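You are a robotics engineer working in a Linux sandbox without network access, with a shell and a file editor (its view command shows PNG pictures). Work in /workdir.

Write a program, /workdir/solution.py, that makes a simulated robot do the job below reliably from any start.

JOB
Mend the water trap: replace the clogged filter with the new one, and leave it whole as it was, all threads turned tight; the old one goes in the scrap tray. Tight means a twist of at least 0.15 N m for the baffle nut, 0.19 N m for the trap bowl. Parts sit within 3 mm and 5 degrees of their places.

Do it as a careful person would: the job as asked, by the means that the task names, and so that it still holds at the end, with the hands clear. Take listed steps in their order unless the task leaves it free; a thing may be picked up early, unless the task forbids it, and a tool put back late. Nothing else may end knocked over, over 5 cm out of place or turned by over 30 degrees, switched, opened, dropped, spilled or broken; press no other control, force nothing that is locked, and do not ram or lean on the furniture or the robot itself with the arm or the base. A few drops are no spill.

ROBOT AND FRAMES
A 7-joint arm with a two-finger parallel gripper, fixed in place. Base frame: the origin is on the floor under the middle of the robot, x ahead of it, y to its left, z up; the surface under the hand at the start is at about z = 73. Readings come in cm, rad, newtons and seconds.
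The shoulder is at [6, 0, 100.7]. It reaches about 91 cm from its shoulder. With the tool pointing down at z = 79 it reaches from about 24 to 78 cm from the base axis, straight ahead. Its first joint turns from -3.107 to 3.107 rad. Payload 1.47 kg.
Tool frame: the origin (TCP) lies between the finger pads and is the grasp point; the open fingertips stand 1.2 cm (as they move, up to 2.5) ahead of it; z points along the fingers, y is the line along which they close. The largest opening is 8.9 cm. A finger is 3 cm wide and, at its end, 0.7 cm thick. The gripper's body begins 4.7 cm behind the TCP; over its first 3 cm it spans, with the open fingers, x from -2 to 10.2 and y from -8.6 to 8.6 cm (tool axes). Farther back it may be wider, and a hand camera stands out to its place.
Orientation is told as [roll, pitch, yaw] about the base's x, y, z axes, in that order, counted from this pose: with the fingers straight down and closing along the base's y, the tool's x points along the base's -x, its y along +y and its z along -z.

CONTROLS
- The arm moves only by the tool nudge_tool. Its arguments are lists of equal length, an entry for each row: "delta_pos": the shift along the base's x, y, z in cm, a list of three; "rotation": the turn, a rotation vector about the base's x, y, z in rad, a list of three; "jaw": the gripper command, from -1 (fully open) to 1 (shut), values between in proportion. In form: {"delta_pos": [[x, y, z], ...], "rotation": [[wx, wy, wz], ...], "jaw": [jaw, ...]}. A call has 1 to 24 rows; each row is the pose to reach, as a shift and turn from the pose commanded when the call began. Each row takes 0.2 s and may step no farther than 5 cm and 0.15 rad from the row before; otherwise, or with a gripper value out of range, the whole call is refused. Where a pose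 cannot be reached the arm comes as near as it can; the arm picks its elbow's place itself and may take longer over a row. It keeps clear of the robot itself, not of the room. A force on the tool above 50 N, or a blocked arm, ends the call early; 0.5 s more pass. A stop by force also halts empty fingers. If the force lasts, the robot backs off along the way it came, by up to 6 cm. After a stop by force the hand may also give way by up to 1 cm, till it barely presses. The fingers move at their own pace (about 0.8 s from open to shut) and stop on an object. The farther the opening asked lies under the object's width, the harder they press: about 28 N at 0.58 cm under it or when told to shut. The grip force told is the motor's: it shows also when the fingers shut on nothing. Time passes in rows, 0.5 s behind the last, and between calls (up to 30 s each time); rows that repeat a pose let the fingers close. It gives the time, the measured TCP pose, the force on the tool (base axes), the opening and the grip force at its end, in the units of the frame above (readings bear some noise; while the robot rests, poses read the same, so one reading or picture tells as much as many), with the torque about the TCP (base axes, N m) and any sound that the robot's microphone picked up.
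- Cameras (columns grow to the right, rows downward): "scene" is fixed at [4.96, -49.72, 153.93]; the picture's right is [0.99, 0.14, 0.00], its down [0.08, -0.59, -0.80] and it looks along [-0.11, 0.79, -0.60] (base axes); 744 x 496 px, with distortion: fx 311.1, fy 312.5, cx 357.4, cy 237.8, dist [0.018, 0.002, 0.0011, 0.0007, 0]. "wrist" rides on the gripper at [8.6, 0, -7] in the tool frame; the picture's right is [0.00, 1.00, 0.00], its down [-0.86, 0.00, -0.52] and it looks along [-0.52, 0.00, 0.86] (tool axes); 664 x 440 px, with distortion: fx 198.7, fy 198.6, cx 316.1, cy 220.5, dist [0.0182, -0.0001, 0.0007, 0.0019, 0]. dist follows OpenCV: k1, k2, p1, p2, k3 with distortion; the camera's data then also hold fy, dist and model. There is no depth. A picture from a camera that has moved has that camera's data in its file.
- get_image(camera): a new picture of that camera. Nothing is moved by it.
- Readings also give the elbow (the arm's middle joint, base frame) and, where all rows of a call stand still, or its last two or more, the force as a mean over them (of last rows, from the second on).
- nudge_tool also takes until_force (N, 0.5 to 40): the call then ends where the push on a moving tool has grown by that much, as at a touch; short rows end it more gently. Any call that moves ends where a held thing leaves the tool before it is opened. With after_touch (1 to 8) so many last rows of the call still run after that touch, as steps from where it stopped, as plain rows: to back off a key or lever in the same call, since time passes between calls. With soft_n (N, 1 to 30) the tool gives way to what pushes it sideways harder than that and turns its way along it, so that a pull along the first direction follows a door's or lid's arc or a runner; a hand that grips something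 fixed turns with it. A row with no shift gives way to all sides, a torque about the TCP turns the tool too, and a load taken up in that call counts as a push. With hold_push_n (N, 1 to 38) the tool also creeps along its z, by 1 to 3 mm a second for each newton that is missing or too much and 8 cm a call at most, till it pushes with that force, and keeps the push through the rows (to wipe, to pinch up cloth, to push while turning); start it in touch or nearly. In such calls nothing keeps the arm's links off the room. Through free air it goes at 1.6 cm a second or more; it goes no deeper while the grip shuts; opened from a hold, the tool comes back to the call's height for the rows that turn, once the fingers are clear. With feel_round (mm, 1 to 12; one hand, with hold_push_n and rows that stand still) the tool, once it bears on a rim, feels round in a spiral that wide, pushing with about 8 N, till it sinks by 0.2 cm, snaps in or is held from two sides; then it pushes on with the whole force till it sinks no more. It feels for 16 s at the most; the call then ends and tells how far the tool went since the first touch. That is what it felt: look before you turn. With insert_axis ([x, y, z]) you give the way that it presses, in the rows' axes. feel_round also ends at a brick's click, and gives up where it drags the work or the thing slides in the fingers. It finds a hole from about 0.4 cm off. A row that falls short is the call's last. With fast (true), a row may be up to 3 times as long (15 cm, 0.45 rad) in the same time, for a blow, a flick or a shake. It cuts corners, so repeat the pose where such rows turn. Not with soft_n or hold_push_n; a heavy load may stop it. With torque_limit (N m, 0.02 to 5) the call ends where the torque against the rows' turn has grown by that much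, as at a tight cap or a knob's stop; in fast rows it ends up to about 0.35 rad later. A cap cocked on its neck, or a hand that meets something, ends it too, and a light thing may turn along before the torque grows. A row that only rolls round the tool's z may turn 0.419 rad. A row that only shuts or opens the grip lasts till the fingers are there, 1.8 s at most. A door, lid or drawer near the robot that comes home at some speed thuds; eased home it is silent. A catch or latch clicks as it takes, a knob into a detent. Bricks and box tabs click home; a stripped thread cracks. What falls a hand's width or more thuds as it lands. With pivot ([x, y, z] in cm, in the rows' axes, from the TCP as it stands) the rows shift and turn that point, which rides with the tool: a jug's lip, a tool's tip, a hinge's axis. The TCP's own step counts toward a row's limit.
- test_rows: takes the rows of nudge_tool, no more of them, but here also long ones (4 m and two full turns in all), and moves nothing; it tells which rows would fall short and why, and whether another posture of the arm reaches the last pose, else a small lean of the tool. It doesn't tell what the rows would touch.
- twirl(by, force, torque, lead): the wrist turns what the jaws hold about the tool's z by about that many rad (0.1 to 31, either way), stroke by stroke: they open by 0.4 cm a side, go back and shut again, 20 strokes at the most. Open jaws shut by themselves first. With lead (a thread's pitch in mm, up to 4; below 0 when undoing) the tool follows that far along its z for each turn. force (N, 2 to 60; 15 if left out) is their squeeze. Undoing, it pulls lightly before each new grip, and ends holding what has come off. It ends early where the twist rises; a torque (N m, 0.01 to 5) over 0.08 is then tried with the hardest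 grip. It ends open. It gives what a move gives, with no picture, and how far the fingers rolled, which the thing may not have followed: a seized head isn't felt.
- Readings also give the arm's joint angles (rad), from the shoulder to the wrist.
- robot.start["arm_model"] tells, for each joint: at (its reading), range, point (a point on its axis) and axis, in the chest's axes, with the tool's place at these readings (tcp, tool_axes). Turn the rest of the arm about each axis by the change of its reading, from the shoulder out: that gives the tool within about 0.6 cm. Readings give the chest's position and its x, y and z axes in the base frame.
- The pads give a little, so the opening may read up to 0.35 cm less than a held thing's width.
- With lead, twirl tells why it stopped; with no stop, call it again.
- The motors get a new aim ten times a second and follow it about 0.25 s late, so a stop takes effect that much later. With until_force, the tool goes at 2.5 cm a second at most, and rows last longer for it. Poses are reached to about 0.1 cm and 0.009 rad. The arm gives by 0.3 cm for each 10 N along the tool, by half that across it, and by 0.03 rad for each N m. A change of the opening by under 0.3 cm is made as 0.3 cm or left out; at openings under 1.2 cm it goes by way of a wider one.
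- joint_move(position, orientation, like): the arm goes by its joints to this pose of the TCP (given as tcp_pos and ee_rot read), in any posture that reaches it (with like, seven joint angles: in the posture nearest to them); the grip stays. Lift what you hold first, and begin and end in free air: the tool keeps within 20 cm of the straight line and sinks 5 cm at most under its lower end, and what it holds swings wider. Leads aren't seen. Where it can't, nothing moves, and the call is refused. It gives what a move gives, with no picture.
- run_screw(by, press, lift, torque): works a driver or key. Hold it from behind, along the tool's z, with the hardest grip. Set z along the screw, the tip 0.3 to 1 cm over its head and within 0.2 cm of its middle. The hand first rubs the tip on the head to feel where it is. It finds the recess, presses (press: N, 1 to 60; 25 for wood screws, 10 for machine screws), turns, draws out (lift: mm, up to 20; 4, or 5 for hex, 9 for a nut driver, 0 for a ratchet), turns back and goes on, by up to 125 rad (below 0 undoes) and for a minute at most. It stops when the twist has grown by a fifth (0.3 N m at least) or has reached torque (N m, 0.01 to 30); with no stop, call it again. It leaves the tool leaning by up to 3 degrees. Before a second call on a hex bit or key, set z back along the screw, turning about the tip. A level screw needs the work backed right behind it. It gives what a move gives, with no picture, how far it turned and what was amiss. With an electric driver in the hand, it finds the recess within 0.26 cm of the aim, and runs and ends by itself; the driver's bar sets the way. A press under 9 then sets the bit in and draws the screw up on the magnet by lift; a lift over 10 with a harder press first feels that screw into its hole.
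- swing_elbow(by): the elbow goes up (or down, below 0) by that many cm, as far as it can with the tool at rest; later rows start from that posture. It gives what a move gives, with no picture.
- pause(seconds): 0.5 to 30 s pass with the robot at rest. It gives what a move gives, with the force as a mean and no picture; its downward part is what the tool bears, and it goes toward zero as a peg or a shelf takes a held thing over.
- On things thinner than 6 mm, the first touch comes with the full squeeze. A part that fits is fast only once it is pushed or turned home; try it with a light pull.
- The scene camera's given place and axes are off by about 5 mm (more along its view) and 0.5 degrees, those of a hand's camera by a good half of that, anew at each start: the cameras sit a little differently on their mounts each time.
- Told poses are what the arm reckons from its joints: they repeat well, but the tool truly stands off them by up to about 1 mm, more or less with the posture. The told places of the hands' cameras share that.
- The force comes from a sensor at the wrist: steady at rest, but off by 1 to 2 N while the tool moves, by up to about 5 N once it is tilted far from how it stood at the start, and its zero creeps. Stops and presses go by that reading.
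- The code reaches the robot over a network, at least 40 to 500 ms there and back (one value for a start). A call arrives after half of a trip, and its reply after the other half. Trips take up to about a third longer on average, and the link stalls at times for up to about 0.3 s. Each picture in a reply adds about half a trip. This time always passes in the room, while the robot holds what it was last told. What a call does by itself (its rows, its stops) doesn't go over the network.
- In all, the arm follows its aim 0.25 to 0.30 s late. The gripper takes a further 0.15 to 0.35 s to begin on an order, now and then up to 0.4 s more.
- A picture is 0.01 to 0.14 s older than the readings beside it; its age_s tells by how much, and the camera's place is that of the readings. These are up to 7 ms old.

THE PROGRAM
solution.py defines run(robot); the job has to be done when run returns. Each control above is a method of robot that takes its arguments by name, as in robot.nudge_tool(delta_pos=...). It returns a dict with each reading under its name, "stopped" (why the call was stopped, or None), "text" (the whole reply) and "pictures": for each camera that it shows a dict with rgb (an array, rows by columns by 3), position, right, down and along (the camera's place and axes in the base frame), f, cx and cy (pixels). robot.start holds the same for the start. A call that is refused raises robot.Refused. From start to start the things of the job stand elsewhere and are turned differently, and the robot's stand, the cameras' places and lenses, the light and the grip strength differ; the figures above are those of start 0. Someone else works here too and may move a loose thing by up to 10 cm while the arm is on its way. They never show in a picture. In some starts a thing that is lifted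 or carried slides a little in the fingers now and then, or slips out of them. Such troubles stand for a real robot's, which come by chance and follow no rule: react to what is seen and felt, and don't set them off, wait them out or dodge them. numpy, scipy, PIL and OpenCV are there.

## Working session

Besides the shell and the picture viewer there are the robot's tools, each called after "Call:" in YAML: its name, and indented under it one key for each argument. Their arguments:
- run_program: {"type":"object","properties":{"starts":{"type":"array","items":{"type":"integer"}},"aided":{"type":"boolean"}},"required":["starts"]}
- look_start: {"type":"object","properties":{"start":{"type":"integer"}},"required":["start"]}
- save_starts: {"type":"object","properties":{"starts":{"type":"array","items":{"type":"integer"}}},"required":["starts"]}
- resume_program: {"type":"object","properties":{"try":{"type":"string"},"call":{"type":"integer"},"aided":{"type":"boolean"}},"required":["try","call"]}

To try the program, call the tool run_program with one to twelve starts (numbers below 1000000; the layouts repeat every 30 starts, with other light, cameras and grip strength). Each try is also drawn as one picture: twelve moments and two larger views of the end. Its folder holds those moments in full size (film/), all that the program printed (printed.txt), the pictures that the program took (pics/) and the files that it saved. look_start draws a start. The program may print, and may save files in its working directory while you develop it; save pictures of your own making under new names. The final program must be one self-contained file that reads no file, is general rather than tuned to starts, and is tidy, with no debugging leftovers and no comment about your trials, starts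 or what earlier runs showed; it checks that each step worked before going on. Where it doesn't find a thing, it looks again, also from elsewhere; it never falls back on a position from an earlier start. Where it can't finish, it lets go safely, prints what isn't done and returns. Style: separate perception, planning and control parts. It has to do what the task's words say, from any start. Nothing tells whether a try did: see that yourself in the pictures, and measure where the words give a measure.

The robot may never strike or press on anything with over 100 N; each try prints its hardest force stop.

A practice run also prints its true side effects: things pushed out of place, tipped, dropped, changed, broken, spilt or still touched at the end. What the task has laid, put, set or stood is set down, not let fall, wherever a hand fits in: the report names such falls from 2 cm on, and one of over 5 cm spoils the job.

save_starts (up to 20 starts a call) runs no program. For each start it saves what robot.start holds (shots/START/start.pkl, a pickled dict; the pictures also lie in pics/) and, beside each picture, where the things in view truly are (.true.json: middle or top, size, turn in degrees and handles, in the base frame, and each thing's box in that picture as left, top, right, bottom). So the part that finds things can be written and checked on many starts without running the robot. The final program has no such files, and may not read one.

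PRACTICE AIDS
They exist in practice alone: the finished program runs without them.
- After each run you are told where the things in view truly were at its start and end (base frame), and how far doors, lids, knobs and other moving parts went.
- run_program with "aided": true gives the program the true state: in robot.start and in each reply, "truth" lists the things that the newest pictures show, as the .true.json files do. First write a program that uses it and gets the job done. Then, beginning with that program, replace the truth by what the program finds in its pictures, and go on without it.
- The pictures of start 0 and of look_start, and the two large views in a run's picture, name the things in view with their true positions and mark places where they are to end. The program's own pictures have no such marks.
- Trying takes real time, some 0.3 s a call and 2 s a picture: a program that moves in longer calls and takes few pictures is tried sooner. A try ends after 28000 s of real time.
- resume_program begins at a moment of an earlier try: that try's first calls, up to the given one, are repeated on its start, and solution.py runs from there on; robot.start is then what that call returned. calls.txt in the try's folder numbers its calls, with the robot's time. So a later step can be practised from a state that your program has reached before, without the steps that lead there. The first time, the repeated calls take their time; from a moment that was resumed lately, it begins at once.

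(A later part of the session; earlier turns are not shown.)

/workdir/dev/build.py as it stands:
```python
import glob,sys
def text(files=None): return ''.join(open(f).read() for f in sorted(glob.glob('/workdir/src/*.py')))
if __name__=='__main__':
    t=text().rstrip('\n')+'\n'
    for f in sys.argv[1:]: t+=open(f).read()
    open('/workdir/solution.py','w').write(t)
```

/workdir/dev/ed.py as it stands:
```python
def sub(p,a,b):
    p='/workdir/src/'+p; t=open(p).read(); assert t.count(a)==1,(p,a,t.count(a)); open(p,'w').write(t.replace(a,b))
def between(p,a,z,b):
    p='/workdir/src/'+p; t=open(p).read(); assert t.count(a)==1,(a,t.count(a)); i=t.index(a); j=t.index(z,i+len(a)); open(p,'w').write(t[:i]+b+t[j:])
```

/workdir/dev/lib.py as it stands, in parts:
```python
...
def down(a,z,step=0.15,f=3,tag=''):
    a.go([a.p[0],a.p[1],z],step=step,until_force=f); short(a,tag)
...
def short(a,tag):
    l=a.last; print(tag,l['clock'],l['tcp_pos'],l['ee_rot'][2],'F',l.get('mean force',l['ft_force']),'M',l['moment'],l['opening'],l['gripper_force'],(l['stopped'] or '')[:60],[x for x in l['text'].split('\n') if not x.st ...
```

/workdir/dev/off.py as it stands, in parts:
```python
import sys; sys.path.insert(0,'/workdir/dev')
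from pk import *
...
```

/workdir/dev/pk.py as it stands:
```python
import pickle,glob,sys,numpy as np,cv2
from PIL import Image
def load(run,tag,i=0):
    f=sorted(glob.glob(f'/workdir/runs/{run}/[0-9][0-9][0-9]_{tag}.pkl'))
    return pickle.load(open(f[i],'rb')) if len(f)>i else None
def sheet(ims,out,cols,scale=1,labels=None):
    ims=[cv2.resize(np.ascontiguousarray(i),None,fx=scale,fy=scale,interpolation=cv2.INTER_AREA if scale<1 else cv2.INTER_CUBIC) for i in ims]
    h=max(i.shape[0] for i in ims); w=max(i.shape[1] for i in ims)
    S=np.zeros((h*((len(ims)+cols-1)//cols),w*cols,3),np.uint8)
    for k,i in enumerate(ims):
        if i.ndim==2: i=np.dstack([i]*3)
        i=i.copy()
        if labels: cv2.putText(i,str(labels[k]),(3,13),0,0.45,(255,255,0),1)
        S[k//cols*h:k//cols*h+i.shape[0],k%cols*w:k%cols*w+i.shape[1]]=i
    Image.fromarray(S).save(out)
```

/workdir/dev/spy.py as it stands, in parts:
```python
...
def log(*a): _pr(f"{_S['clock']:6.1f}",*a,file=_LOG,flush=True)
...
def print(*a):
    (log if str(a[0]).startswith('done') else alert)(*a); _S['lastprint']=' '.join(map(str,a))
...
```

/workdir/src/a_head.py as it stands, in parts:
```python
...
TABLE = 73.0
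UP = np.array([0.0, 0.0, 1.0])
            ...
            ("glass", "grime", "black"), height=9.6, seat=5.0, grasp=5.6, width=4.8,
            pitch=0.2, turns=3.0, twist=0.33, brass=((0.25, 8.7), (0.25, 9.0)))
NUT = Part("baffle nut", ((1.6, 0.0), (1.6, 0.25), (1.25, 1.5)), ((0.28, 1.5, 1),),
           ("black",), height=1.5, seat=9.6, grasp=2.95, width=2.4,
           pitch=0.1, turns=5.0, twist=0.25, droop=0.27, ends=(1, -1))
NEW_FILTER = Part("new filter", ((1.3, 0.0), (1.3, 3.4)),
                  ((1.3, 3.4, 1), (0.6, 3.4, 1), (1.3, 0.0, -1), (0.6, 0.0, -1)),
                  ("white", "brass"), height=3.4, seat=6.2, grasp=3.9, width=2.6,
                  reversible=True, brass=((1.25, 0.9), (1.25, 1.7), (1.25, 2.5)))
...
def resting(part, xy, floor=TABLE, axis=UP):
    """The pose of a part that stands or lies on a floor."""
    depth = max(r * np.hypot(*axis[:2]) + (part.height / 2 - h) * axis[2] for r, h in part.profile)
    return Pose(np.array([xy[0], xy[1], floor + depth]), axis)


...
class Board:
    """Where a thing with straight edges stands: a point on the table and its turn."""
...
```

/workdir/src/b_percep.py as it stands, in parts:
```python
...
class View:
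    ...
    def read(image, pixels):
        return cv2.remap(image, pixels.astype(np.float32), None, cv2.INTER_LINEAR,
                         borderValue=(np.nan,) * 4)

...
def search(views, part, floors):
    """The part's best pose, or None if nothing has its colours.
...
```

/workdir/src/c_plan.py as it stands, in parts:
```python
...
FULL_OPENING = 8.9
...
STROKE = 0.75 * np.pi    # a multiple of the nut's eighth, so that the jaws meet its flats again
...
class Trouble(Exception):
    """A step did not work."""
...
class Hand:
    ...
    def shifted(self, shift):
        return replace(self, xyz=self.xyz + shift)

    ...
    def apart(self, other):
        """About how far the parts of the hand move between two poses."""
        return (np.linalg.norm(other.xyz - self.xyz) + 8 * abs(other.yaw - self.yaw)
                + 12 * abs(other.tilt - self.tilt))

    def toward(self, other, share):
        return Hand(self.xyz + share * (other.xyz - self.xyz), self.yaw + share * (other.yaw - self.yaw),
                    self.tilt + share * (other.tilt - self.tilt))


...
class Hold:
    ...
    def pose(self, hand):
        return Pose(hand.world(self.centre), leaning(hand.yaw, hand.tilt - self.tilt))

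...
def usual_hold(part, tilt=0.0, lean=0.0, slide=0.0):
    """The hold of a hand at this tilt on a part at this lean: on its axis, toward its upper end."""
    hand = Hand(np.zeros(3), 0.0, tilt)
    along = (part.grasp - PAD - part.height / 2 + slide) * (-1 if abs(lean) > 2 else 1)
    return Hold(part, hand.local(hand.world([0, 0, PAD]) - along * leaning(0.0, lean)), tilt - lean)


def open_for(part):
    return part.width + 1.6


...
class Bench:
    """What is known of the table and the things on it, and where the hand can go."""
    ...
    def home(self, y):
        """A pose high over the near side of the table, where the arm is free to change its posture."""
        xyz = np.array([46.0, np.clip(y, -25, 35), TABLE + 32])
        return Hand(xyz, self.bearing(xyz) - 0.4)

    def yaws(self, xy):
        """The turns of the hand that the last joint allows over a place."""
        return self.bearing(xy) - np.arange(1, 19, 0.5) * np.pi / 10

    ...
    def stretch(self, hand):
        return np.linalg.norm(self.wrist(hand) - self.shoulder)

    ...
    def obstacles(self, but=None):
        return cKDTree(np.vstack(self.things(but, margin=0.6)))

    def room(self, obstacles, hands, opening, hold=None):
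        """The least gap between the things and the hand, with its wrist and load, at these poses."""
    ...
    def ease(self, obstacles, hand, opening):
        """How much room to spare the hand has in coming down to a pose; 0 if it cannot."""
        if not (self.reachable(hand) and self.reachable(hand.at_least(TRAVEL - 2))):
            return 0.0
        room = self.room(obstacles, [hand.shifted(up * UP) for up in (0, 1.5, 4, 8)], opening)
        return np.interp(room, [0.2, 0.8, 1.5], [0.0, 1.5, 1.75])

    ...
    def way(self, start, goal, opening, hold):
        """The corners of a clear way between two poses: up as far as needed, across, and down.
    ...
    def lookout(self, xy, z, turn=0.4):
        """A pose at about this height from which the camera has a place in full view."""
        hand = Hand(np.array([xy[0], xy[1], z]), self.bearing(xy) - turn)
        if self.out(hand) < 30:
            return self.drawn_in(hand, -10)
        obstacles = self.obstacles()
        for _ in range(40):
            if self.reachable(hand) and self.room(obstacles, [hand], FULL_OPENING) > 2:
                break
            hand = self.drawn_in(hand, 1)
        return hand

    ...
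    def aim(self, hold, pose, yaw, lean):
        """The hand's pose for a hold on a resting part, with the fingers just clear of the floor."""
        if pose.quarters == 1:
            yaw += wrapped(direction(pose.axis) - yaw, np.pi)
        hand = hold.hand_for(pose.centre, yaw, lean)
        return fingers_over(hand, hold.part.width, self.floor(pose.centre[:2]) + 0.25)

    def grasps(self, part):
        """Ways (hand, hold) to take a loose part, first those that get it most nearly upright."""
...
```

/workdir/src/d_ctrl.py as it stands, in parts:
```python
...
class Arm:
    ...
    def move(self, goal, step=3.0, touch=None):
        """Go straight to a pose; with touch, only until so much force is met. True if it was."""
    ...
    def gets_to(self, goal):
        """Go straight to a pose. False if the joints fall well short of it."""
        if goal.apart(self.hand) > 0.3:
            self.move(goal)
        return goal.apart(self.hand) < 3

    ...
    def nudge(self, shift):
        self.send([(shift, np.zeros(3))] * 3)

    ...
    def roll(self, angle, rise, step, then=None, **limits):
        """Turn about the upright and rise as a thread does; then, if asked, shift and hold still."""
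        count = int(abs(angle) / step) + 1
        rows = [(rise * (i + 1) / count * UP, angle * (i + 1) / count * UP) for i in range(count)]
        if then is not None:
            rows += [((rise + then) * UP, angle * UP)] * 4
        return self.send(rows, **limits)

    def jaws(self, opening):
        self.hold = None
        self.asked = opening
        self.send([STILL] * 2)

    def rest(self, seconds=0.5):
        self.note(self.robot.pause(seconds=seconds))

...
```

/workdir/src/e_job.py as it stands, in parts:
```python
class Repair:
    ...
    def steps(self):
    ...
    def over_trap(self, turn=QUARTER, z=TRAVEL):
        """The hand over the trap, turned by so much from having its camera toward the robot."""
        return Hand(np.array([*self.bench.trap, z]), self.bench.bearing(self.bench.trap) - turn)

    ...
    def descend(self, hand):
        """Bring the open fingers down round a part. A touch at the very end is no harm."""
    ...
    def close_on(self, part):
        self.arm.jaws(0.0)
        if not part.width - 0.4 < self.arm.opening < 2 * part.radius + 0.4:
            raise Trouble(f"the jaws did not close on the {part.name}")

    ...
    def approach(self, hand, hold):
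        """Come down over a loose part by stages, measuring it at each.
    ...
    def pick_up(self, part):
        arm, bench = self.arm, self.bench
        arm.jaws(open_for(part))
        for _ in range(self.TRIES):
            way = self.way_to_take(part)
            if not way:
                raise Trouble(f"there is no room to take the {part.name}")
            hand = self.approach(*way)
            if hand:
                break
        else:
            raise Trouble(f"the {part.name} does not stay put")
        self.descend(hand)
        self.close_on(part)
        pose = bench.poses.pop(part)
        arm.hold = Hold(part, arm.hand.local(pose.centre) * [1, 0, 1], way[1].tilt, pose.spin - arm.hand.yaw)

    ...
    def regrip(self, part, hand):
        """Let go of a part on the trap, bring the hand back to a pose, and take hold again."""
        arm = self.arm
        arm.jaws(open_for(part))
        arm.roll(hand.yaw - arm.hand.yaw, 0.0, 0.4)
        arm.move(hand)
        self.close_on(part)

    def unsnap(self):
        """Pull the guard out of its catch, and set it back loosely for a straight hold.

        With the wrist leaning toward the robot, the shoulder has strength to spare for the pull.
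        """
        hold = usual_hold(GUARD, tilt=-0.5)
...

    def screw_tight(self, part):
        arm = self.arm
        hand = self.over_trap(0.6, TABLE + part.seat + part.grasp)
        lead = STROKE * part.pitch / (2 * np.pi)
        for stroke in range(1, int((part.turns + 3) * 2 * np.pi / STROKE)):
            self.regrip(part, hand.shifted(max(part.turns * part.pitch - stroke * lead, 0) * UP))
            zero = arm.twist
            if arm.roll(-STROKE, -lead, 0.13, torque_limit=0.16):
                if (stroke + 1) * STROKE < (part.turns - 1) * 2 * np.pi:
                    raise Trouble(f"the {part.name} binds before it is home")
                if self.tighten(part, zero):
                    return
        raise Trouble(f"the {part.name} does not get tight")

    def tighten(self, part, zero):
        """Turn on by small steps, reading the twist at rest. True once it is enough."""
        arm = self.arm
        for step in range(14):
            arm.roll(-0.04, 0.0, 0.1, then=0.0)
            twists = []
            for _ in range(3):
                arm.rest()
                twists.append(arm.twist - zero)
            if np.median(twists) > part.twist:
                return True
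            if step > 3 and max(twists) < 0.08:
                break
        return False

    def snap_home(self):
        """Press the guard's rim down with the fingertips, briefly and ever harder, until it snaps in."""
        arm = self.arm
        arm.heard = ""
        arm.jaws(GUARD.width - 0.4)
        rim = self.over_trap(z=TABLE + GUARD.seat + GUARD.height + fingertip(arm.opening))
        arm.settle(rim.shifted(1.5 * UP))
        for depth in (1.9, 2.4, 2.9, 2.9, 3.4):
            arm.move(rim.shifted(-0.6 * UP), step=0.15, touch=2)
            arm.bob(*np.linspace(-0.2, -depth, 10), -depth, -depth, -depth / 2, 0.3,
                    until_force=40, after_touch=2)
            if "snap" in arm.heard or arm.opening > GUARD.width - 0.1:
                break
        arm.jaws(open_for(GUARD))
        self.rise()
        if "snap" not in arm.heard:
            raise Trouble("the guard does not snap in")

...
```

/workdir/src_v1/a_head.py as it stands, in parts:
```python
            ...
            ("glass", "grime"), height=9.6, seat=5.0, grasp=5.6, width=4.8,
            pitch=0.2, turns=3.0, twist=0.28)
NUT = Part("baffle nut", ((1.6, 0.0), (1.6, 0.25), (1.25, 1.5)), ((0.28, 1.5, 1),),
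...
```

```bash
cd /workdir && cat > dev/tight.py <<'EOF'
import sys,glob,re
for part in ('bafflenut','trapbowl'):
  print('=====',part)
  for d in sorted(sum([glob.glob(f'runs/{p}*') for p in sys.argv[1:]],[])):
    try: L=open(d+'/log.txt').read().split('\n')
    except: continue
    first=True
    for i,l in enumerate(L):
        if 'tighten.'+part in l and '>' in l and first:
            first=False
            z=float(re.search(r' M (\S+)',L[i-2]).group(1)); o=re.search(r' o (\S+)',L[i-2]).group(1)
            out=[]
            for m in L[i+1:]:
                if '= tighten' in m: out.append(m.split()[-1]); break
                g=re.search(r' M (\S+) o (\S+)',m)
                if g: out.append(('|' if 'nudge' in m else '')+str(int(round(100*(float(g.group(1))-z)))))
            print(d[5:].replace('start',''),o,' '.join(out)[:190])
EOF
python3 dev/tight.py 033 031 030
```

```text
===== bafflenut
030_119 2.4 |6 13 12 5 |20 18 5 13 |20 12 7 16 |28 16 22 10 |29 17 13 24 |36 32 11 28 True
030_63 2.55 |-3 -1 -5 -1 |-2 -1 4 7 |-5 7 2 8 |8 -3 -4 4 |3 5 -2 -5 False
030_68 2.42 |18 6 -1 -3 |16 11 7 7 |24 7 11 13 |27 14 17 5 |37 22 15 15 |26 19 29 24 |47 30 25 6 |33 18 21 14 |25 21 23 13 |25 13 8 20 |36 15 18 14 |19 18 1 12 |21 14 8 8 |7 9 15 5 False
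030_74 2.41 |25 13 6 15 |23 13 8 5 |28 16 8 10 |21 23 17 7 |38 24 21 20 |26 26 24 23 |35 24 20 19 |41 34 31 19 True
030_77 2.4 |36 36 29 23 |50 33 30 31 |53 43 30 39 |48 43 28 31 |45 41 52 28 |64 59 32 36 |65 39 57 52 True
030_79 2.39 |18 9 8 4 |23 12 10 9 |28 11 12 11 |28 24 18 18 |27 17 23 22 |33 28 29 28 True
031_71 2.39 |9 8 8 7 |17 17 12 10 |24 19 14 13 |34 24 21 17 |29 22 28 21 |29 29 30 11 True
031_72 2.39 |7 -4 8 20 |26 -8 26 -1 |32 -2 -3 -6 |15 5 21 23 |16 36 29 13 True
031_76 2.42 |-1 13 -12 -16 |26 -9 10 14 |16 2 -6 20 |35 35 8 5 |42 33 21 4 |31 32 18 33 True
031_80 2.4 |0 -5 10 10 |15 1 -5 8 |12 15 22 2 |13 -2 1 1 |22 6 38 8 |44 39 40 30 True
031_83 2.4 |15 7 5 0 |22 9 8 12 |22 13 8 9 |34 14 7 26 |22 23 23 17 |41 24 26 1 |17 12 12 14 |44 18 30 32 True
031_97 2.41 |14 7 -1 6 |19 14 6 9 |18 12 6 5 |31 23 17 18 |40 25 12 11 |31 29 11 31 True
033_108 2.4 |15 5 13 14 |21 8 10 15 |27 18 11 8 |32 19 14 13 |30 25 15 17 |32 21 29 29 True
033_120 2.4 |16 16 6 13 |23 18 13 12 |21 23 15 14 |28 22 15 14 |28 24 24 17 |48 27 27 26 True
033_61 2.41 |17 4 13 6 |26 14 15 8 |22 18 11 11 |34 17 9 11 |29 19 21 14 |38 27 20 22 |28 23 28 27 True
033_62 2.39 |18 5 10 4 |16 12 15 10 |22 23 13 5 |21 14 12 11 |32 24 16 10 |26 37 26 32 True
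033_64 2.4 |7 8 6 7 |20 11 4 -3 |21 20 11 11 |27 14 15 12 |29 29 24 12 |29 17 17 16 |39 18 26 19 |39 25 22 29 |36 19 27 15 |29 25 16 14 |28 25 20 14 |26 18 17 6 |28 19 13 5 |23 14 14 11 False
033_66 2.42 |16 12 8 1 |12 12 4 5 |23 15 15 10 |27 19 18 14 |30 20 14 17 |41 31 20 12 |29 18 35 26 True
033_73 2.41 |12 11 8 8 |15 17 11 4 |22 17 6 5 |24 21 5 14 |25 20 21 9 |38 23 20 19 |48 19 34 16 |32 27 31 35 True
033_75 2.41 |6 10 12 8 |27 14 14 5 |28 16 13 10 |27 16 23 16 |40 21 31 15 |35 32 13 25 |31 40 20 22 |48 34 37 34 True
033_78 2.4 |15 8 2 -3 |7 15 12 0 |14 10 18 1 |24 14 18 7 |34 16 12 20 |31 33 17 13 |26 16 31 17 |38 30 29 16 True
033_85 2.42 |14 11 4 9 |19 18 8 3 |26 20 13 12 |29 21 14 17 |39 32 17 12 |27 28 29 22 True
033_89 2.53 |31 20 28 23 |27 23 26 21 |35 27 22 20 |27 16 19 12 |27 27 21 20 |22 23 15 10 |31 18 14 15 |34 23 18 15 |30 20 13 12 |17 13 9 9 |12 9 7 4 |14 9 5 4 |6 3 0 3 False
===== trapbowl
030_119 4.76 |21 21 21 21 |23 23 22 22 |25 24 25 24 |29 28 29 28 |31 28 27 27 |31 29 33 32 |32 31 34 33 |65 68 67 66 True
030_63 4.68 |22 21 19 18 |22 21 24 22 |24 23 21 18 |29 26 25 23 |30 29 29 28 |33 33 30 29 |33 32 31 29 |32 34 31 32 |71 71 75 73 True
030_68 4.8 |23 23 23 22 |26 25 25 25 |28 28 26 27 |31 30 29 29 |34 31 32 33 |34 35 36 32 True
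030_74 4.8 |21 21 21 20 |26 25 25 24 |28 28 27 28 |29 30 29 29 |34 33 33 33 |35 34 36 38 True
030_77 4.81 |24 23 23 22 |24 24 24 24 |28 28 26 27 |26 26 27 29 |32 30 29 29 |30 32 30 28 |34 34 33 34 True
030_79 4.81 |23 22 21 21 |23 22 26 25 |28 27 27 26 |31 31 29 30 |34 35 33 31 |34 35 31 31 |33 30 33 30 |65 60 65 59 True
031_71 4.79 |21 21 21 20 |22 22 21 21 |26 25 25 26 |28 29 29 28 |29 28 27 26 |31 31 30 29 |31 32 30 28 |64 63 59 59 True
031_72 4.81 |22 21 21 20 |22 23 22 21 |26 23 25 26 |27 29 26 29 |30 31 31 27 |27 30 25 30 |64 65 62 63 True
031_76 4.76 |22 22 22 22 |22 23 23 22 |28 27 27 26 |32 29 31 29 |32 30 31 33 |34 34 32 34 True
031_80 4.81 |22 21 21 21 |23 23 23 23 |25 24 25 24 |30 30 29 30 |33 31 29 30 |33 34 34 34 True
031_83 4.72 |21 20 20 19 |22 22 21 20 |27 24 23 23 |29 28 23 18 |28 26 26 24 |32 33 31 27 |34 28 27 30 |30 30 27 26 |33 32 30 29 |43 42 41 39 True
031_97 4.76 |25 24 23 24 |25 25 25 25 |26 26 26 26 |30 32 31 28 |36 37 36 37 True
033_108 4.81 |20 20 20 20 |22 21 22 21 |26 25 25 26 |29 31 30 29 |31 33 30 32 |33 32 33 34 |33 31 30 31 |44 38 45 42 True
033_120 4.8 |22 22 21 21 |23 22 22 22 |27 25 26 23 |30 31 28 27 |33 33 29 30 |32 32 31 31 |32 33 29 28 |66 57 57 55 True
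033_61 4.79 |20 19 19 20 |22 22 23 21 |25 24 24 25 |29 28 28 27 |31 30 32 29 |34 36 35 31 True
033_62 4.8 |23 22 22 22 |25 25 25 25 |28 28 27 26 |32 29 26 28 |31 29 28 28 |29 31 31 27 |59 51 58 59 True
033_64 4.8 |22 22 21 21 |25 24 24 23 |27 25 26 24 |30 29 28 28 |33 32 29 31 |29 29 28 32 |32 32 29 29 |68 62 65 61 True
033_66 4.65 |22 22 22 22 |24 24 23 23 |28 28 27 26 |30 30 31 30 |33 34 34 31 True
033_73 4.79 |19 19 19 19 |22 21 21 21 |22 22 22 21 |27 27 27 26 |29 30 30 27 |34 33 32 31 |35 35 34 33 True
033_75 4.81 |18 18 17 18 |20 20 19 19 |23 21 21 21 |27 26 26 24 |29 29 27 27 |33 32 30 32 |33 29 30 28 |32 31 27 29 |63 63 61 58 True
033_78 4.8 |22 21 21 21 |25 24 24 23 |26 27 26 25 |32 28 27 27 |34 32 29 32 |33 32 32 34 |35 31 35 33 |76 77 71 71 True
033_85 4.8 |22 20 21 20 |23 22 22 21 |26 25 24 24 |30 28 26 27 |31 29 32 31 |33 32 31 34 |34 33 32 31 |32 33 29 32 |65 64 64 64 True
033_89 4.8 |21 22 21 22 |23 24 23 23 |27 27 25 25 |30 26 26 25 |30 29 32 30 |31 30 29 29 |58 53 53 63 True
```

View /workdir/runs/033_start97/film.png

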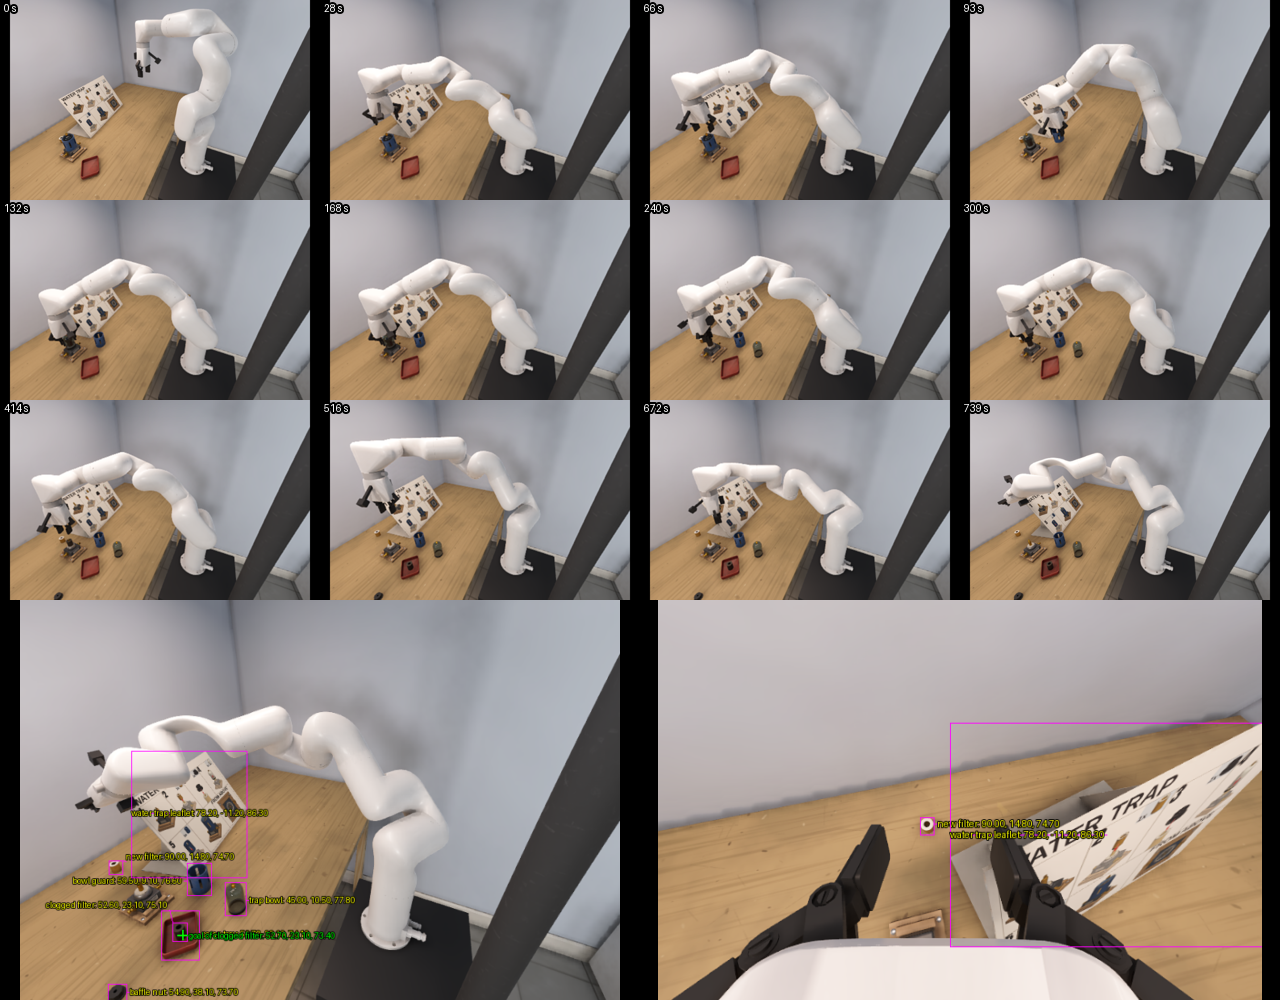

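```bash
cd /workdir && grep -m1 '= trap' runs/033_start97/log.txt | cut -c1-420; cat dev/off.py; python3 - <<'EOF'
import sys; sys.path.insert(0,'/workdir/dev'); from ed import *
sub('c_plan.py','''    def toward(self, other, share):''','''    def shaft(self):
        """Poses on the way straight down to this one."""
        return [self.shifted(up * UP) for up in (0, 1.5, 4, 8, 12, 16, 20, 24)]

    def toward(self, other, share):''')
sub('c_plan.py','''        room = self.room(obstacles, [hand.shifted(up * UP) for up in (0, 1.5, 4, 8)], opening)
        return np.interp(room, [0.2, 0.8, 1.5], [0.0, 1.5, 1.75])''','''        return np.interp(self.room(obstacles, hand.shaft(), opening), [0.2, 0.8, 1.5], [0.0, 1.5, 1.75])''')
sub('c_plan.py','self.room(obstacles, [hand], FULL_OPENING) > 2','self.room(obstacles, hand.shaft(), FULL_OPENING) > 2')
EOF
```

```text
  34.4    = trap [68.95 19.99] mount [ 0.36  0.01 -0.37  0.01 -0.   -0.  ] Board(xy=array([52.5, 23. ]), yaw=np.float64(2.4), score=np.float64(0.8217430412087892)) Board(xy=array([ 71.5, -13.5]), yaw=np.float64(0.12000000000000077), score=np.float64(1.8409398981446992)) {'new filter': ([82.2, 17.2, 74.7], -49.0), 'baffle nut': ([69.0, 20.0, 83.3], -90.0), 'trap bowl': ([69.0, 20.0, 82.8], -90.0), 'bowl guard': ([69.0
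import sys; sys.path.insert(0,'/workdir/dev')
from pk import *
import build
exec(compile(build.text(),'sol','exec'))
np.set_printoptions(precision=2,suppress=True,linewidth=200)
def tr(d,n):
    l=[t for t in d['truth'] if t['name']==n and 'centre' in t]
    return np.array(l[0]['centre']) if l else None
def handpieces(l):
    R=Rotation.from_euler('xyz',l['ee_rot']).as_matrix()@np.diag([-1,1,-1]); w=l['opening']/2
    tip=np.interp(2*w,[0,2.6,4.8,7,8.9],[2.38,2.47,2.28,1.83,1.22])+0.25
    P=[]
    for s in(-1,1):
        P.append([(x,s*y,z) for x in(-1.8,1.8) for y,z in[(w-0.25,tip),(w+1.2,tip),(w-0.25,tip-4),(w+2.4,tip-4)]])
        P.append([(x,s*y,z) for x in(-2.1,2.1) for y,z in[(w,tip-3.5),(w+2.6,tip-3.5),(min(w,1.5),-5),(w+5,-5)]])
    P.append([(x,y,z) for x in(-2.2,2.2) for y in(-7,7) for z in(-4.4,-5)]+[(3.5,y,-7) for y in(-7,7)])
    return [np.array(p)@R.T+l['tcp_pos'] for p in P]
def V(d,m=None): return View(d['pic'],Camera() if m is None else Camera(m),handpieces(d['last']) if d['pic']['rgb'].shape[0]==440 else ())
def overlay(v,part,pose,k=4,r=50):
    pts,n,c=outline(v,part,pose); u=v.project(pts); c0=v.project(pose.centre).astype(int)
    im=np.pad(v.picture['rgb'],((200,200),(200,200),(0,0)))[c0[1]+200-r:c0[1]+200+r,c0[0]+200-r:c0[0]+200+r]
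    im=cv2.resize(im,None,fx=k,fy=k,interpolation=cv2.INTER_CUBIC)
    for q in (u-c0+r+0.5)*k-0.5: cv2.circle(im,(int(round(q[0])),int(round(q[1]))),1,(0,255,0),-1)
    return im
PAL=dict(wood=(120,90,40),red=(255,0,0),blue=(0,60,255),white=(255,255,255),brass=(255,200,0),black=(150,0,200),glass=(0,200,120),grime=(255,120,160),rust=(120,40,0))
def classes(v): return np.nan_to_num(sum(v.colours[n][...,None]*np.array(PAL[n]) for n in v.colours),nan=60).astype(np.uint8)
def L(run,pat,i=0):
    f=sorted(glob.glob(f'/workdir/runs/{run}/*{pat}*.pkl')); return pickle.load(open(f[i],'rb'))
def W(d):
    l=d['last']; h=Hand(np.array(l['tcp_pos']),l['ee_rot'][2],-l['ee_rot'][1]); return View(d['pic'],Camera(d['mount'],d['table']) if 'table' in d else Camera(d['mount']),hand_blocks(h,l['opening']))
def crop(im,v,c,r=55,k=3):
    u=v.project(np.array(c,float)).astype(int)+200; return cv2.resize(np.pad(im,((200,200),(200,200),(0,0)))[u[1]-r:u[1]+r,u[0]-r:u[0]+r],None,fx=k,fy=k,interpolation=cv2.INTER_CUBIC)
def both(d,c,r=55,k=3):
    v=W(d); return [crop(d['pic']['rgb'],v,c,r,k),crop(classes(v),v,c,r,k)]
```

```bash
cd /workdir && cat > dev/t_grasp.py <<'EOF'
exec(open('/workdir/dev/off.py').read())
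import re,time
def bench_of(run):
    l=[x for x in open(f'/workdir/runs/{run}/log.txt') if '= trap' in x][0]
    tr=np.array(re.search(r'trap \[(.*?)\]',l).group(1).split(),float)
    bs=re.findall(r'Board\(xy=array\(\[(.*?)\]\), yaw=np.float64\((.*?)\)',l)
    b=Bench(np.array([6.0,0,100.7])); b.cradle=Board(tr,0.0)
    B=[Board(np.array(x.split(','),float),float(y)) for x,y in bs]
    b.tray=B[0]; b.leaflet=B[1] if len(B)>1 else None
    nf=re.search(r"'new filter': \(\[(.*?)\]",l)
    return b,(np.array(nf.group(1).split(','),float) if nf else None)
if __name__=='__main__':
    b,nf=bench_of('033_start97')
    b.poses[NEW_FILTER]=resting(NEW_FILTER,[90.1,14.7])
    t=time.time(); g=b.grasps(NEW_FILTER); print(time.time()-t,len(g))
    for h,o in g[:8]: print(h,b.stretch(h),b.room(b.obstacles(NEW_FILTER),h.shaft(),4.2))
    seen=set()
    for d in sorted(glob.glob('/workdir/runs/0[23]*'))[::-1]:
        run=d.split('/')[-1]; lay=int(run.split('start')[1])%30
        if lay in seen: continue
        try: b,nf=bench_of(run)
        except Exception as e: continue
        if nf is None: continue
        seen.add(lay); b.poses[NEW_FILTER]=resting(NEW_FILTER,nf); g=b.grasps(NEW_FILTER)
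        print(lay,run,nf[:2],b.leaflet and (b.leaflet.xy,round(b.leaflet.yaw,2)),len(g),g and (round(g[0][0].tilt,2),round(b.room(b.obstacles(NEW_FILTER),g[0][0].shaft(),4.2),2)))
EOF
python3 dev/t_grasp.py
```

```text
0.1255965232849121 0
7 033_start97 [82.2 17.2] (array([ 71.5, -13.5]), 0.12) 10 (np.float64(-0.5), np.float64(1.3))
29 033_start89 [80.1 -0.4] (array([ 81., -30.]), 0.08) 138 (np.float64(0.2), np.float64(2.7))
25 033_start85 [71.6 15.5] (array([76.5,  9. ]), -0.04) 488 (np.float64(0.0), np.float64(1.42))
18 033_start78 [59.3 30.6] (array([72.5, -2. ]), 0.24) 777 (np.float64(0.0), np.float64(1.63))
15 033_start75 [54.7 16.9] (array([73.5, -5. ]), 0.0) 865 (np.float64(0.0), np.float64(1.6))
13 033_start73 [80.2  4.2] (array([ 73., -21.]), -0.32) 117 (np.float64(0.3), np.float64(1.88))
6 033_start66 [77.9  9.5] (array([ 78. , -21.5]), -0.12) 269 (np.float64(0.1), np.float64(1.66))
4 033_start64 [54.5 24.2] (array([75.5, 17. ]), 0.08) 851 (np.float64(0.0), np.float64(1.47))
2 033_start62 [53.8 28.9] (array([68. , -3.5]), -0.28) 804 (np.float64(0.0), np.float64(1.61))
1 033_start61 [59.6 20.5] (array([78.5, -6. ]), -0.04) 859 (np.float64(0.0), np.float64(1.48))
0 033_start120 [59.4 29.6] (array([82., 16.]), -0.04) 735 (np.float64(0.0), np.float64(1.81))
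24 032_start114 [58.6 25.4] (array([72.5,  1.5]), -0.24) 818 (np.float64(0.0), np.float64(1.47))
23 031_start83 [59.9 17.1] (array([77. , -6.5]), -0.32) 858 (np.float64(0.0), np.float64(1.5))
21 031_start81 [54.2 21.5] (array([71., -2.]), -0.2) 842 (np.float64(0.0), np.float64(1.84))
20 031_start80 [60.5 19.7] (array([ 70. , -15.5]), -0.04) 829 (np.float64(0.0), np.float64(1.59))
16 031_start76 [58.2 23.9] (array([ 73., -10.]), -0.04) 509 (np.float64(0.0), np.float64(1.5))
12 031_start72 [76.5 23.5] (array([81.5,  6. ]), -0.08) 90 (np.float64(0.2), np.float64(1.07))
11 031_start71 [55.  21.6] (array([ 72.5, -11. ]), -0.12) 834 (np.float64(0.0), np.float64(1.57))
19 030_start79 [80.8  7. ] (array([ 80.5, -21. ]), -0.04) 158 (np.float64(0.2), np.float64(1.49))
17 030_start77 [55.  30.5] (array([71.5,  6.5]), -0.12) 814 (np.float64(0.0), np.float64(1.51))
14 030_start74 [80.9  4.3] (array([ 75.5, -25. ]), -0.04) 66 (np.float64(0.3), np.float64(2.5))
8 030_start68 [55.8 25.8] (array([72. , -7.5]), 0.2) 746 (np.float64(0.0), np.float64(1.74))
3 030_start63 [72.6 23.8] (array([71. , -9.5]), -0.16) 329 (np.float64(0.1), np.float64(1.76))
22 029_start82 [54.7 13.2] (array([75.5, -9. ]), -0.04) 853 (np.float64(0.0), np.float64(1.51))
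9 027_start69 [54.6 33.4] (array([74., 23.]), -0.12) 813 (np.float64(0.0), np.float64(1.59))
27 027_start117 [54.5 18.1] (array([ 69., -19.]), 0.16) 859 (np.float64(0.0), np.float64(1.48))
10 026_start70 [54.3 29.2] (array([74., 24.]), 0.08) 841 (np.float64(0.0), np.float64(1.5))
5 026_start65 [59.7 24.2] (array([75. , -2.5]), -0.12) 833 (np.float64(0.0), np.float64(1.54))
28 022_start118 [60.1 20.8] (array([72.5, -5. ]), 0.2) 817 (np.float64(0.0), np.float64(1.66))
26 022_start116 [56.6 20.9] (array([70.5, -7.5]), 0.24) 700 (np.float64(0.0), np.float64(0.88))
```

```bash
cd /workdir && cat > dev/t2.py <<'EOF'
__name__='x'; exec(open('/workdir/dev/t_grasp.py').read())
b,nf=bench_of('033_start97')
b.poses[NEW_FILTER]=pose=resting(NEW_FILTER,[90.1,14.7]); ob=b.obstacles(NEW_FILTER)
for tilt in (-0.95,-0.8,-0.7,0.62):
  for yaw in b.yaws(pose.centre):
    hold=usual_hold(NEW_FILTER,tilt); h=b.aim(hold,pose,yaw,0.0)
    s=b.stretch(h)
    if s<66: print(tilt,round(yaw,2),round(s,1),[round(b.room(ob,[x],4.2),1) for x in h.shaft()])
EOF
python3 dev/t2.py
```

```text
-0.95 -2.34 64.4 [np.float64(-3.3), np.float64(-3.3), np.float64(-4.4), np.float64(-3.7), np.float64(-3.8), np.float64(-3.7), np.float64(-1.1), np.float64(1.8)]
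-0.95 -2.5 63.1 [np.float64(-3.9), np.float64(-4.6), np.float64(-4.2), np.float64(-3.0), np.float64(-3.6), np.float64(-3.2), np.float64(-1.0), np.float64(2.6)]
-0.95 -2.65 62.3 [np.float64(-4.7), np.float64(-4.2), np.float64(-3.3), np.float64(-3.6), np.float64(-4.1), np.float64(-2.5), np.float64(-0.9), np.float64(3.0)]
-0.95 -2.81 62.0 [np.float64(-4.3), np.float64(-3.7), np.float64(-2.6), np.float64(-3.4), np.float64(-3.4), np.float64(-2.4), np.float64(-1.1), np.float64(2.9)]
-0.95 -2.97 61.9 [np.float64(-3.7), np.float64(-3.3), np.float64(-2.2), np.float64(-3.6), np.float64(-2.9), np.float64(-2.8), np.float64(-1.1), np.float64(2.9)]
-0.95 -3.13 62.0 [np.float64(-1.5), np.float64(-1.3), np.float64(-1.6), np.float64(-2.8), np.float64(-2.2), np.float64(-3.1), np.float64(-1.0), np.float64(2.9)]
-0.95 -3.28 62.3 [np.float64(0.8), np.float64(0.5), np.float64(-0.2), np.float64(-0.9), np.float64(-1.0), np.float64(-1.9), np.float64(-0.8), np.float64(2.7)]
-0.95 -3.44 63.1 [np.float64(0.1), np.float64(1.0), np.float64(1.5), np.float64(0.9), np.float64(0.1), np.float64(-0.4), np.float64(-1.2), np.float64(2.6)]
-0.95 -3.6 64.4 [np.float64(-0.7), np.float64(0.6), np.float64(2.8), np.float64(2.5), np.float64(1.5), np.float64(-0.1), np.float64(-1.3), np.float64(2.4)]
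-0.8 -2.34 65.4 [np.float64(-3.7), np.float64(-3.1), np.float64(-4.1), np.float64(-3.9), np.float64(-3.7), np.float64(-2.6), np.float64(-0.1), np.float64(3.5)]
-0.8 -2.5 64.1 [np.float64(-3.5), np.float64(-4.1), np.float64(-4.6), np.float64(-2.8), np.float64(-3.9), np.float64(-3.0), np.float64(0.1), np.float64(3.9)]
-0.8 -2.65 63.3 [np.float64(-4.3), np.float64(-4.7), np.float64(-3.8), np.float64(-3.1), np.float64(-3.9), np.float64(-2.1), np.float64(0.4), np.float64(4.2)]
-0.8 -2.81 62.8 [np.float64(-4.6), np.float64(-4.4), np.float64(-3.3), np.float64(-2.9), np.float64(-3.8), np.float64(-2.1), np.float64(0.4), np.float64(4.2)]
-0.8 -2.97 62.7 [np.float64(-3.8), np.float64(-3.7), np.float64(-2.8), np.float64(-3.2), np.float64(-3.4), np.float64(-2.7), np.float64(0.2), np.float64(4.2)]
-0.8 -3.13 62.8 [np.float64(-1.8), np.float64(-1.7), np.float64(-1.3), np.float64(-2.7), np.float64(-2.6), np.float64(-3.0), np.float64(0.1), np.float64(4.0)]
-0.8 -3.28 63.3 [np.float64(0.4), np.float64(0.4), np.float64(-0.2), np.float64(-1.2), np.float64(-1.2), np.float64(-2.1), np.float64(0.3), np.float64(3.6)]
-0.8 -3.44 64.1 [np.float64(1.5), np.float64(1.9), np.float64(1.2), np.float64(0.4), np.float64(-0.1), np.float64(-0.8), np.float64(-0.1), np.float64(3.2)]
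-0.8 -3.6 65.4 [np.float64(1.4), np.float64(2.8), np.float64(2.8), np.float64(2.0), np.float64(1.1), np.float64(-0.0), np.float64(-0.4), np.float64(3.0)]
-0.7 -2.5 65.1 [np.float64(-3.0), np.float64(-3.6), np.float64(-4.3), np.float64(-3.3), np.float64(-3.8), np.float64(-2.3), np.float64(1.0), np.float64(4.8)]
-0.7 -2.65 64.3 [np.float64(-3.7), np.float64(-4.4), np.float64(-4.3), np.float64(-2.7), np.float64(-3.9), np.float64(-1.6), np.float64(1.2), np.float64(5.0)]
-0.7 -2.81 63.8 [np.float64(-4.1), np.float64(-4.6), np.float64(-3.9), np.float64(-2.4), np.float64(-3.9), np.float64(-1.4), np.float64(1.3), np.float64(5.1)]
-0.7 -2.97 63.6 [np.float64(-3.7), np.float64(-3.8), np.float64(-3.3), np.float64(-2.7), np.float64(-3.9), np.float64(-1.9), np.float64(1.1), np.float64(5.0)]
-0.7 -3.13 63.8 [np.float64(-1.9), np.float64(-1.9), np.float64(-1.7), np.float64(-2.4), np.float64(-3.0), np.float64(-2.3), np.float64(1.0), np.float64(4.5)]
-0.7 -3.28 64.3 [np.float64(0.1), np.float64(-0.0), np.float64(-0.1), np.float64(-1.2), np.float64(-1.6), np.float64(-1.9), np.float64(1.0), np.float64(4.0)]
-0.7 -3.44 65.1 [np.float64(2.0), np.float64(1.9), np.float64(1.1), np.float64(0.2), np.float64(-0.2), np.float64(-1.0), np.float64(0.6), np.float64(3.7)]
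0.62 -0.14 65.3 [np.float64(-0.1), np.float64(-0.3), np.float64(-0.3), np.float64(-1.2), np.float64(-1.8), np.float64(-1.4), np.float64(1.6), np.float64(4.4)]
```

```bash
cd /workdir && grep -l "binds" runs/0[123]*/log.txt; python3 - <<'EOF'
import sys; sys.path.insert(0,'/workdir/dev'); from ed import *
sub('a_head.py','twist=0.33','twist=0.28')
sub('a_head.py','twist=0.25','twist=0.21')
sub('e_job.py','''        """Let go of a part on the trap, bring the hand back to a pose, and take hold again."""
        arm = self.arm
        arm.jaws(open_for(part))
        arm.roll(hand.yaw - arm.hand.yaw, 0.0, 0.4)
        arm.move(hand)
        self.close_on(part)
''','''        """Let go of a part on the trap, bring the hand back to a pose, and take hold again.

        Gives the twist that the empty hand read.
        """
        arm = self.arm
        arm.jaws(open_for(part))
        arm.roll(hand.yaw - arm.hand.yaw, 0.0, 0.4)
        arm.move(hand)
        zero = arm.twist
        self.close_on(part)
        return zero
''')
between('e_job.py','    def screw_tight(self, part):','    def snap_home(self):','''    def screw_tight(self, part):
        arm = self.arm
        hand = self.over_trap(0.6, TABLE + part.seat + part.grasp)
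        lead = STROKE * part.pitch / (2 * np.pi)
        for stroke in range(1, int((part.turns + 3) * 2 * np.pi / STROKE)):
            zero = self.regrip(part, hand.shifted(max(part.turns * part.pitch - stroke * lead, 0) * UP))
            if not arm.roll(-STROKE, -lead, 0.13, torque_limit=0.16):
                continue
            if not self.tighten(part, zero):
                hand = replace(hand, yaw=hand.yaw - 0.26 * (hand.yaw > self.over_trap(2.0).yaw))
            elif (stroke + 1) * STROKE < (part.turns - 1) * 2 * np.pi:
                raise Trouble(f"the {part.name} binds before it is home")
            else:
                return
        raise Trouble(f"the {part.name} does not get tight")

    def tighten(self, part, zero):
        """Turn on by small steps. True once the mean twist over the last two is enough."""
        arm, twists = self.arm, []
        for step in range(20):
            arm.roll(-0.04, 0.0, 0.1, then=0.0)
            twists.append(arm.twist - zero)
            for _ in range(3):
                arm.rest()
                twists.append(arm.twist - zero)
            twist = sum(twists[-8:]) / 8
            if twist > part.twist:
                return True
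            if step > 3 and twist < 0.05:
                break
        return False

''')
EOF
cat dev/ed.py; grep -n "def screw_tight" -A32 src/e_job.py | tail -8
```

```text
def sub(p,a,b):
    p='/workdir/src/'+p; t=open(p).read(); assert t.count(a)==1,(p,a,t.count(a)); open(p,'w').write(t.replace(a,b))
def between(p,a,z,b):
    p='/workdir/src/'+p; t=open(p).read(); assert t.count(a)==1,(a,t.count(a)); i=t.index(a); j=t.index(z,i+len(a)); open(p,'w').write(t[:i]+b+t[j:])
530-            twist = sum(twists[-8:]) / 8
531-            if twist > part.twist:
532-                return True
533-            if step > 3 and twist < 0.05:
534-                break
535-        return False
536-
537-    def snap_home(self):
```

```bash
cd /workdir && python3 - <<'EOF'
import sys; sys.path.insert(0,'/workdir/dev'); from ed import *
between('e_job.py','    def screw_tight(self, part):','    def tighten(self','''    def screw_tight(self, part):
        """Turn the part home. After a false stop, take it farther round, off the corners it may be held by."""
        arm, misses = self.arm, 0
        lead = STROKE * part.pitch / (2 * np.pi)
        for stroke in range(1, int((part.turns + 3) * 2 * np.pi / STROKE)):
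            hand = self.over_trap(0.6 + 0.26 * (misses % 3), TABLE + part.seat + part.grasp)
            zero = self.regrip(part, hand.shifted(max(part.turns * part.pitch - stroke * lead, 0) * UP))
            if not arm.roll(-STROKE, -lead, 0.13, torque_limit=0.16):
                continue
            if not self.tighten(part, zero):
                misses += 1
            elif (stroke + 1) * STROKE < (part.turns - 1) * 2 * np.pi:
                raise Trouble(f"the {part.name} binds before it is home")
            else:
                return
        raise Trouble(f"the {part.name} does not get tight")

''')
sub('d_ctrl.py','''        """Go straight to a pose. False if the joints fall well short of it."""
        if goal.apart(self.hand) > 0.3:
            self.move(goal)
''','''        """Go straight to a pose, feeling the way if it is down. False if the joints fall well short."""
        touch = 12 if goal.xyz[2] < self.hand.xyz[2] - 1 else None
        if goal.apart(self.hand) > 0.3 and self.move(goal, touch=touch):
            self.nudge(UP)
            raise Trouble("the hand met something")
''')
sub('e_job.py','''            hand = self.approach(*way)
            if hand:
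                break
        else:
            raise Trouble(f"the {part.name} does not stay put")
        self.descend(hand)
        self.close_on(part)
''','''            self.failed_grasps.append(way[0])
            hand = self.approach(*way)
            if hand:
                break
            self.failed_grasps.pop()
        else:
            raise Trouble(f"the {part.name} does not stay put")
        self.descend(hand)
        self.failed_grasps.pop()
        self.close_on(part)
''')
EOF
grep -n "bumps" src/*.py
```

```text
src/e_job.py:13:        self.bumps = []       # the poses that the fingers could not get down to
src/e_job.py:201:            self.bumps.append(hand)
src/e_job.py:225:                                    if all(way[0].apart(bump) > 2.5 for bump in self.bumps)])
```

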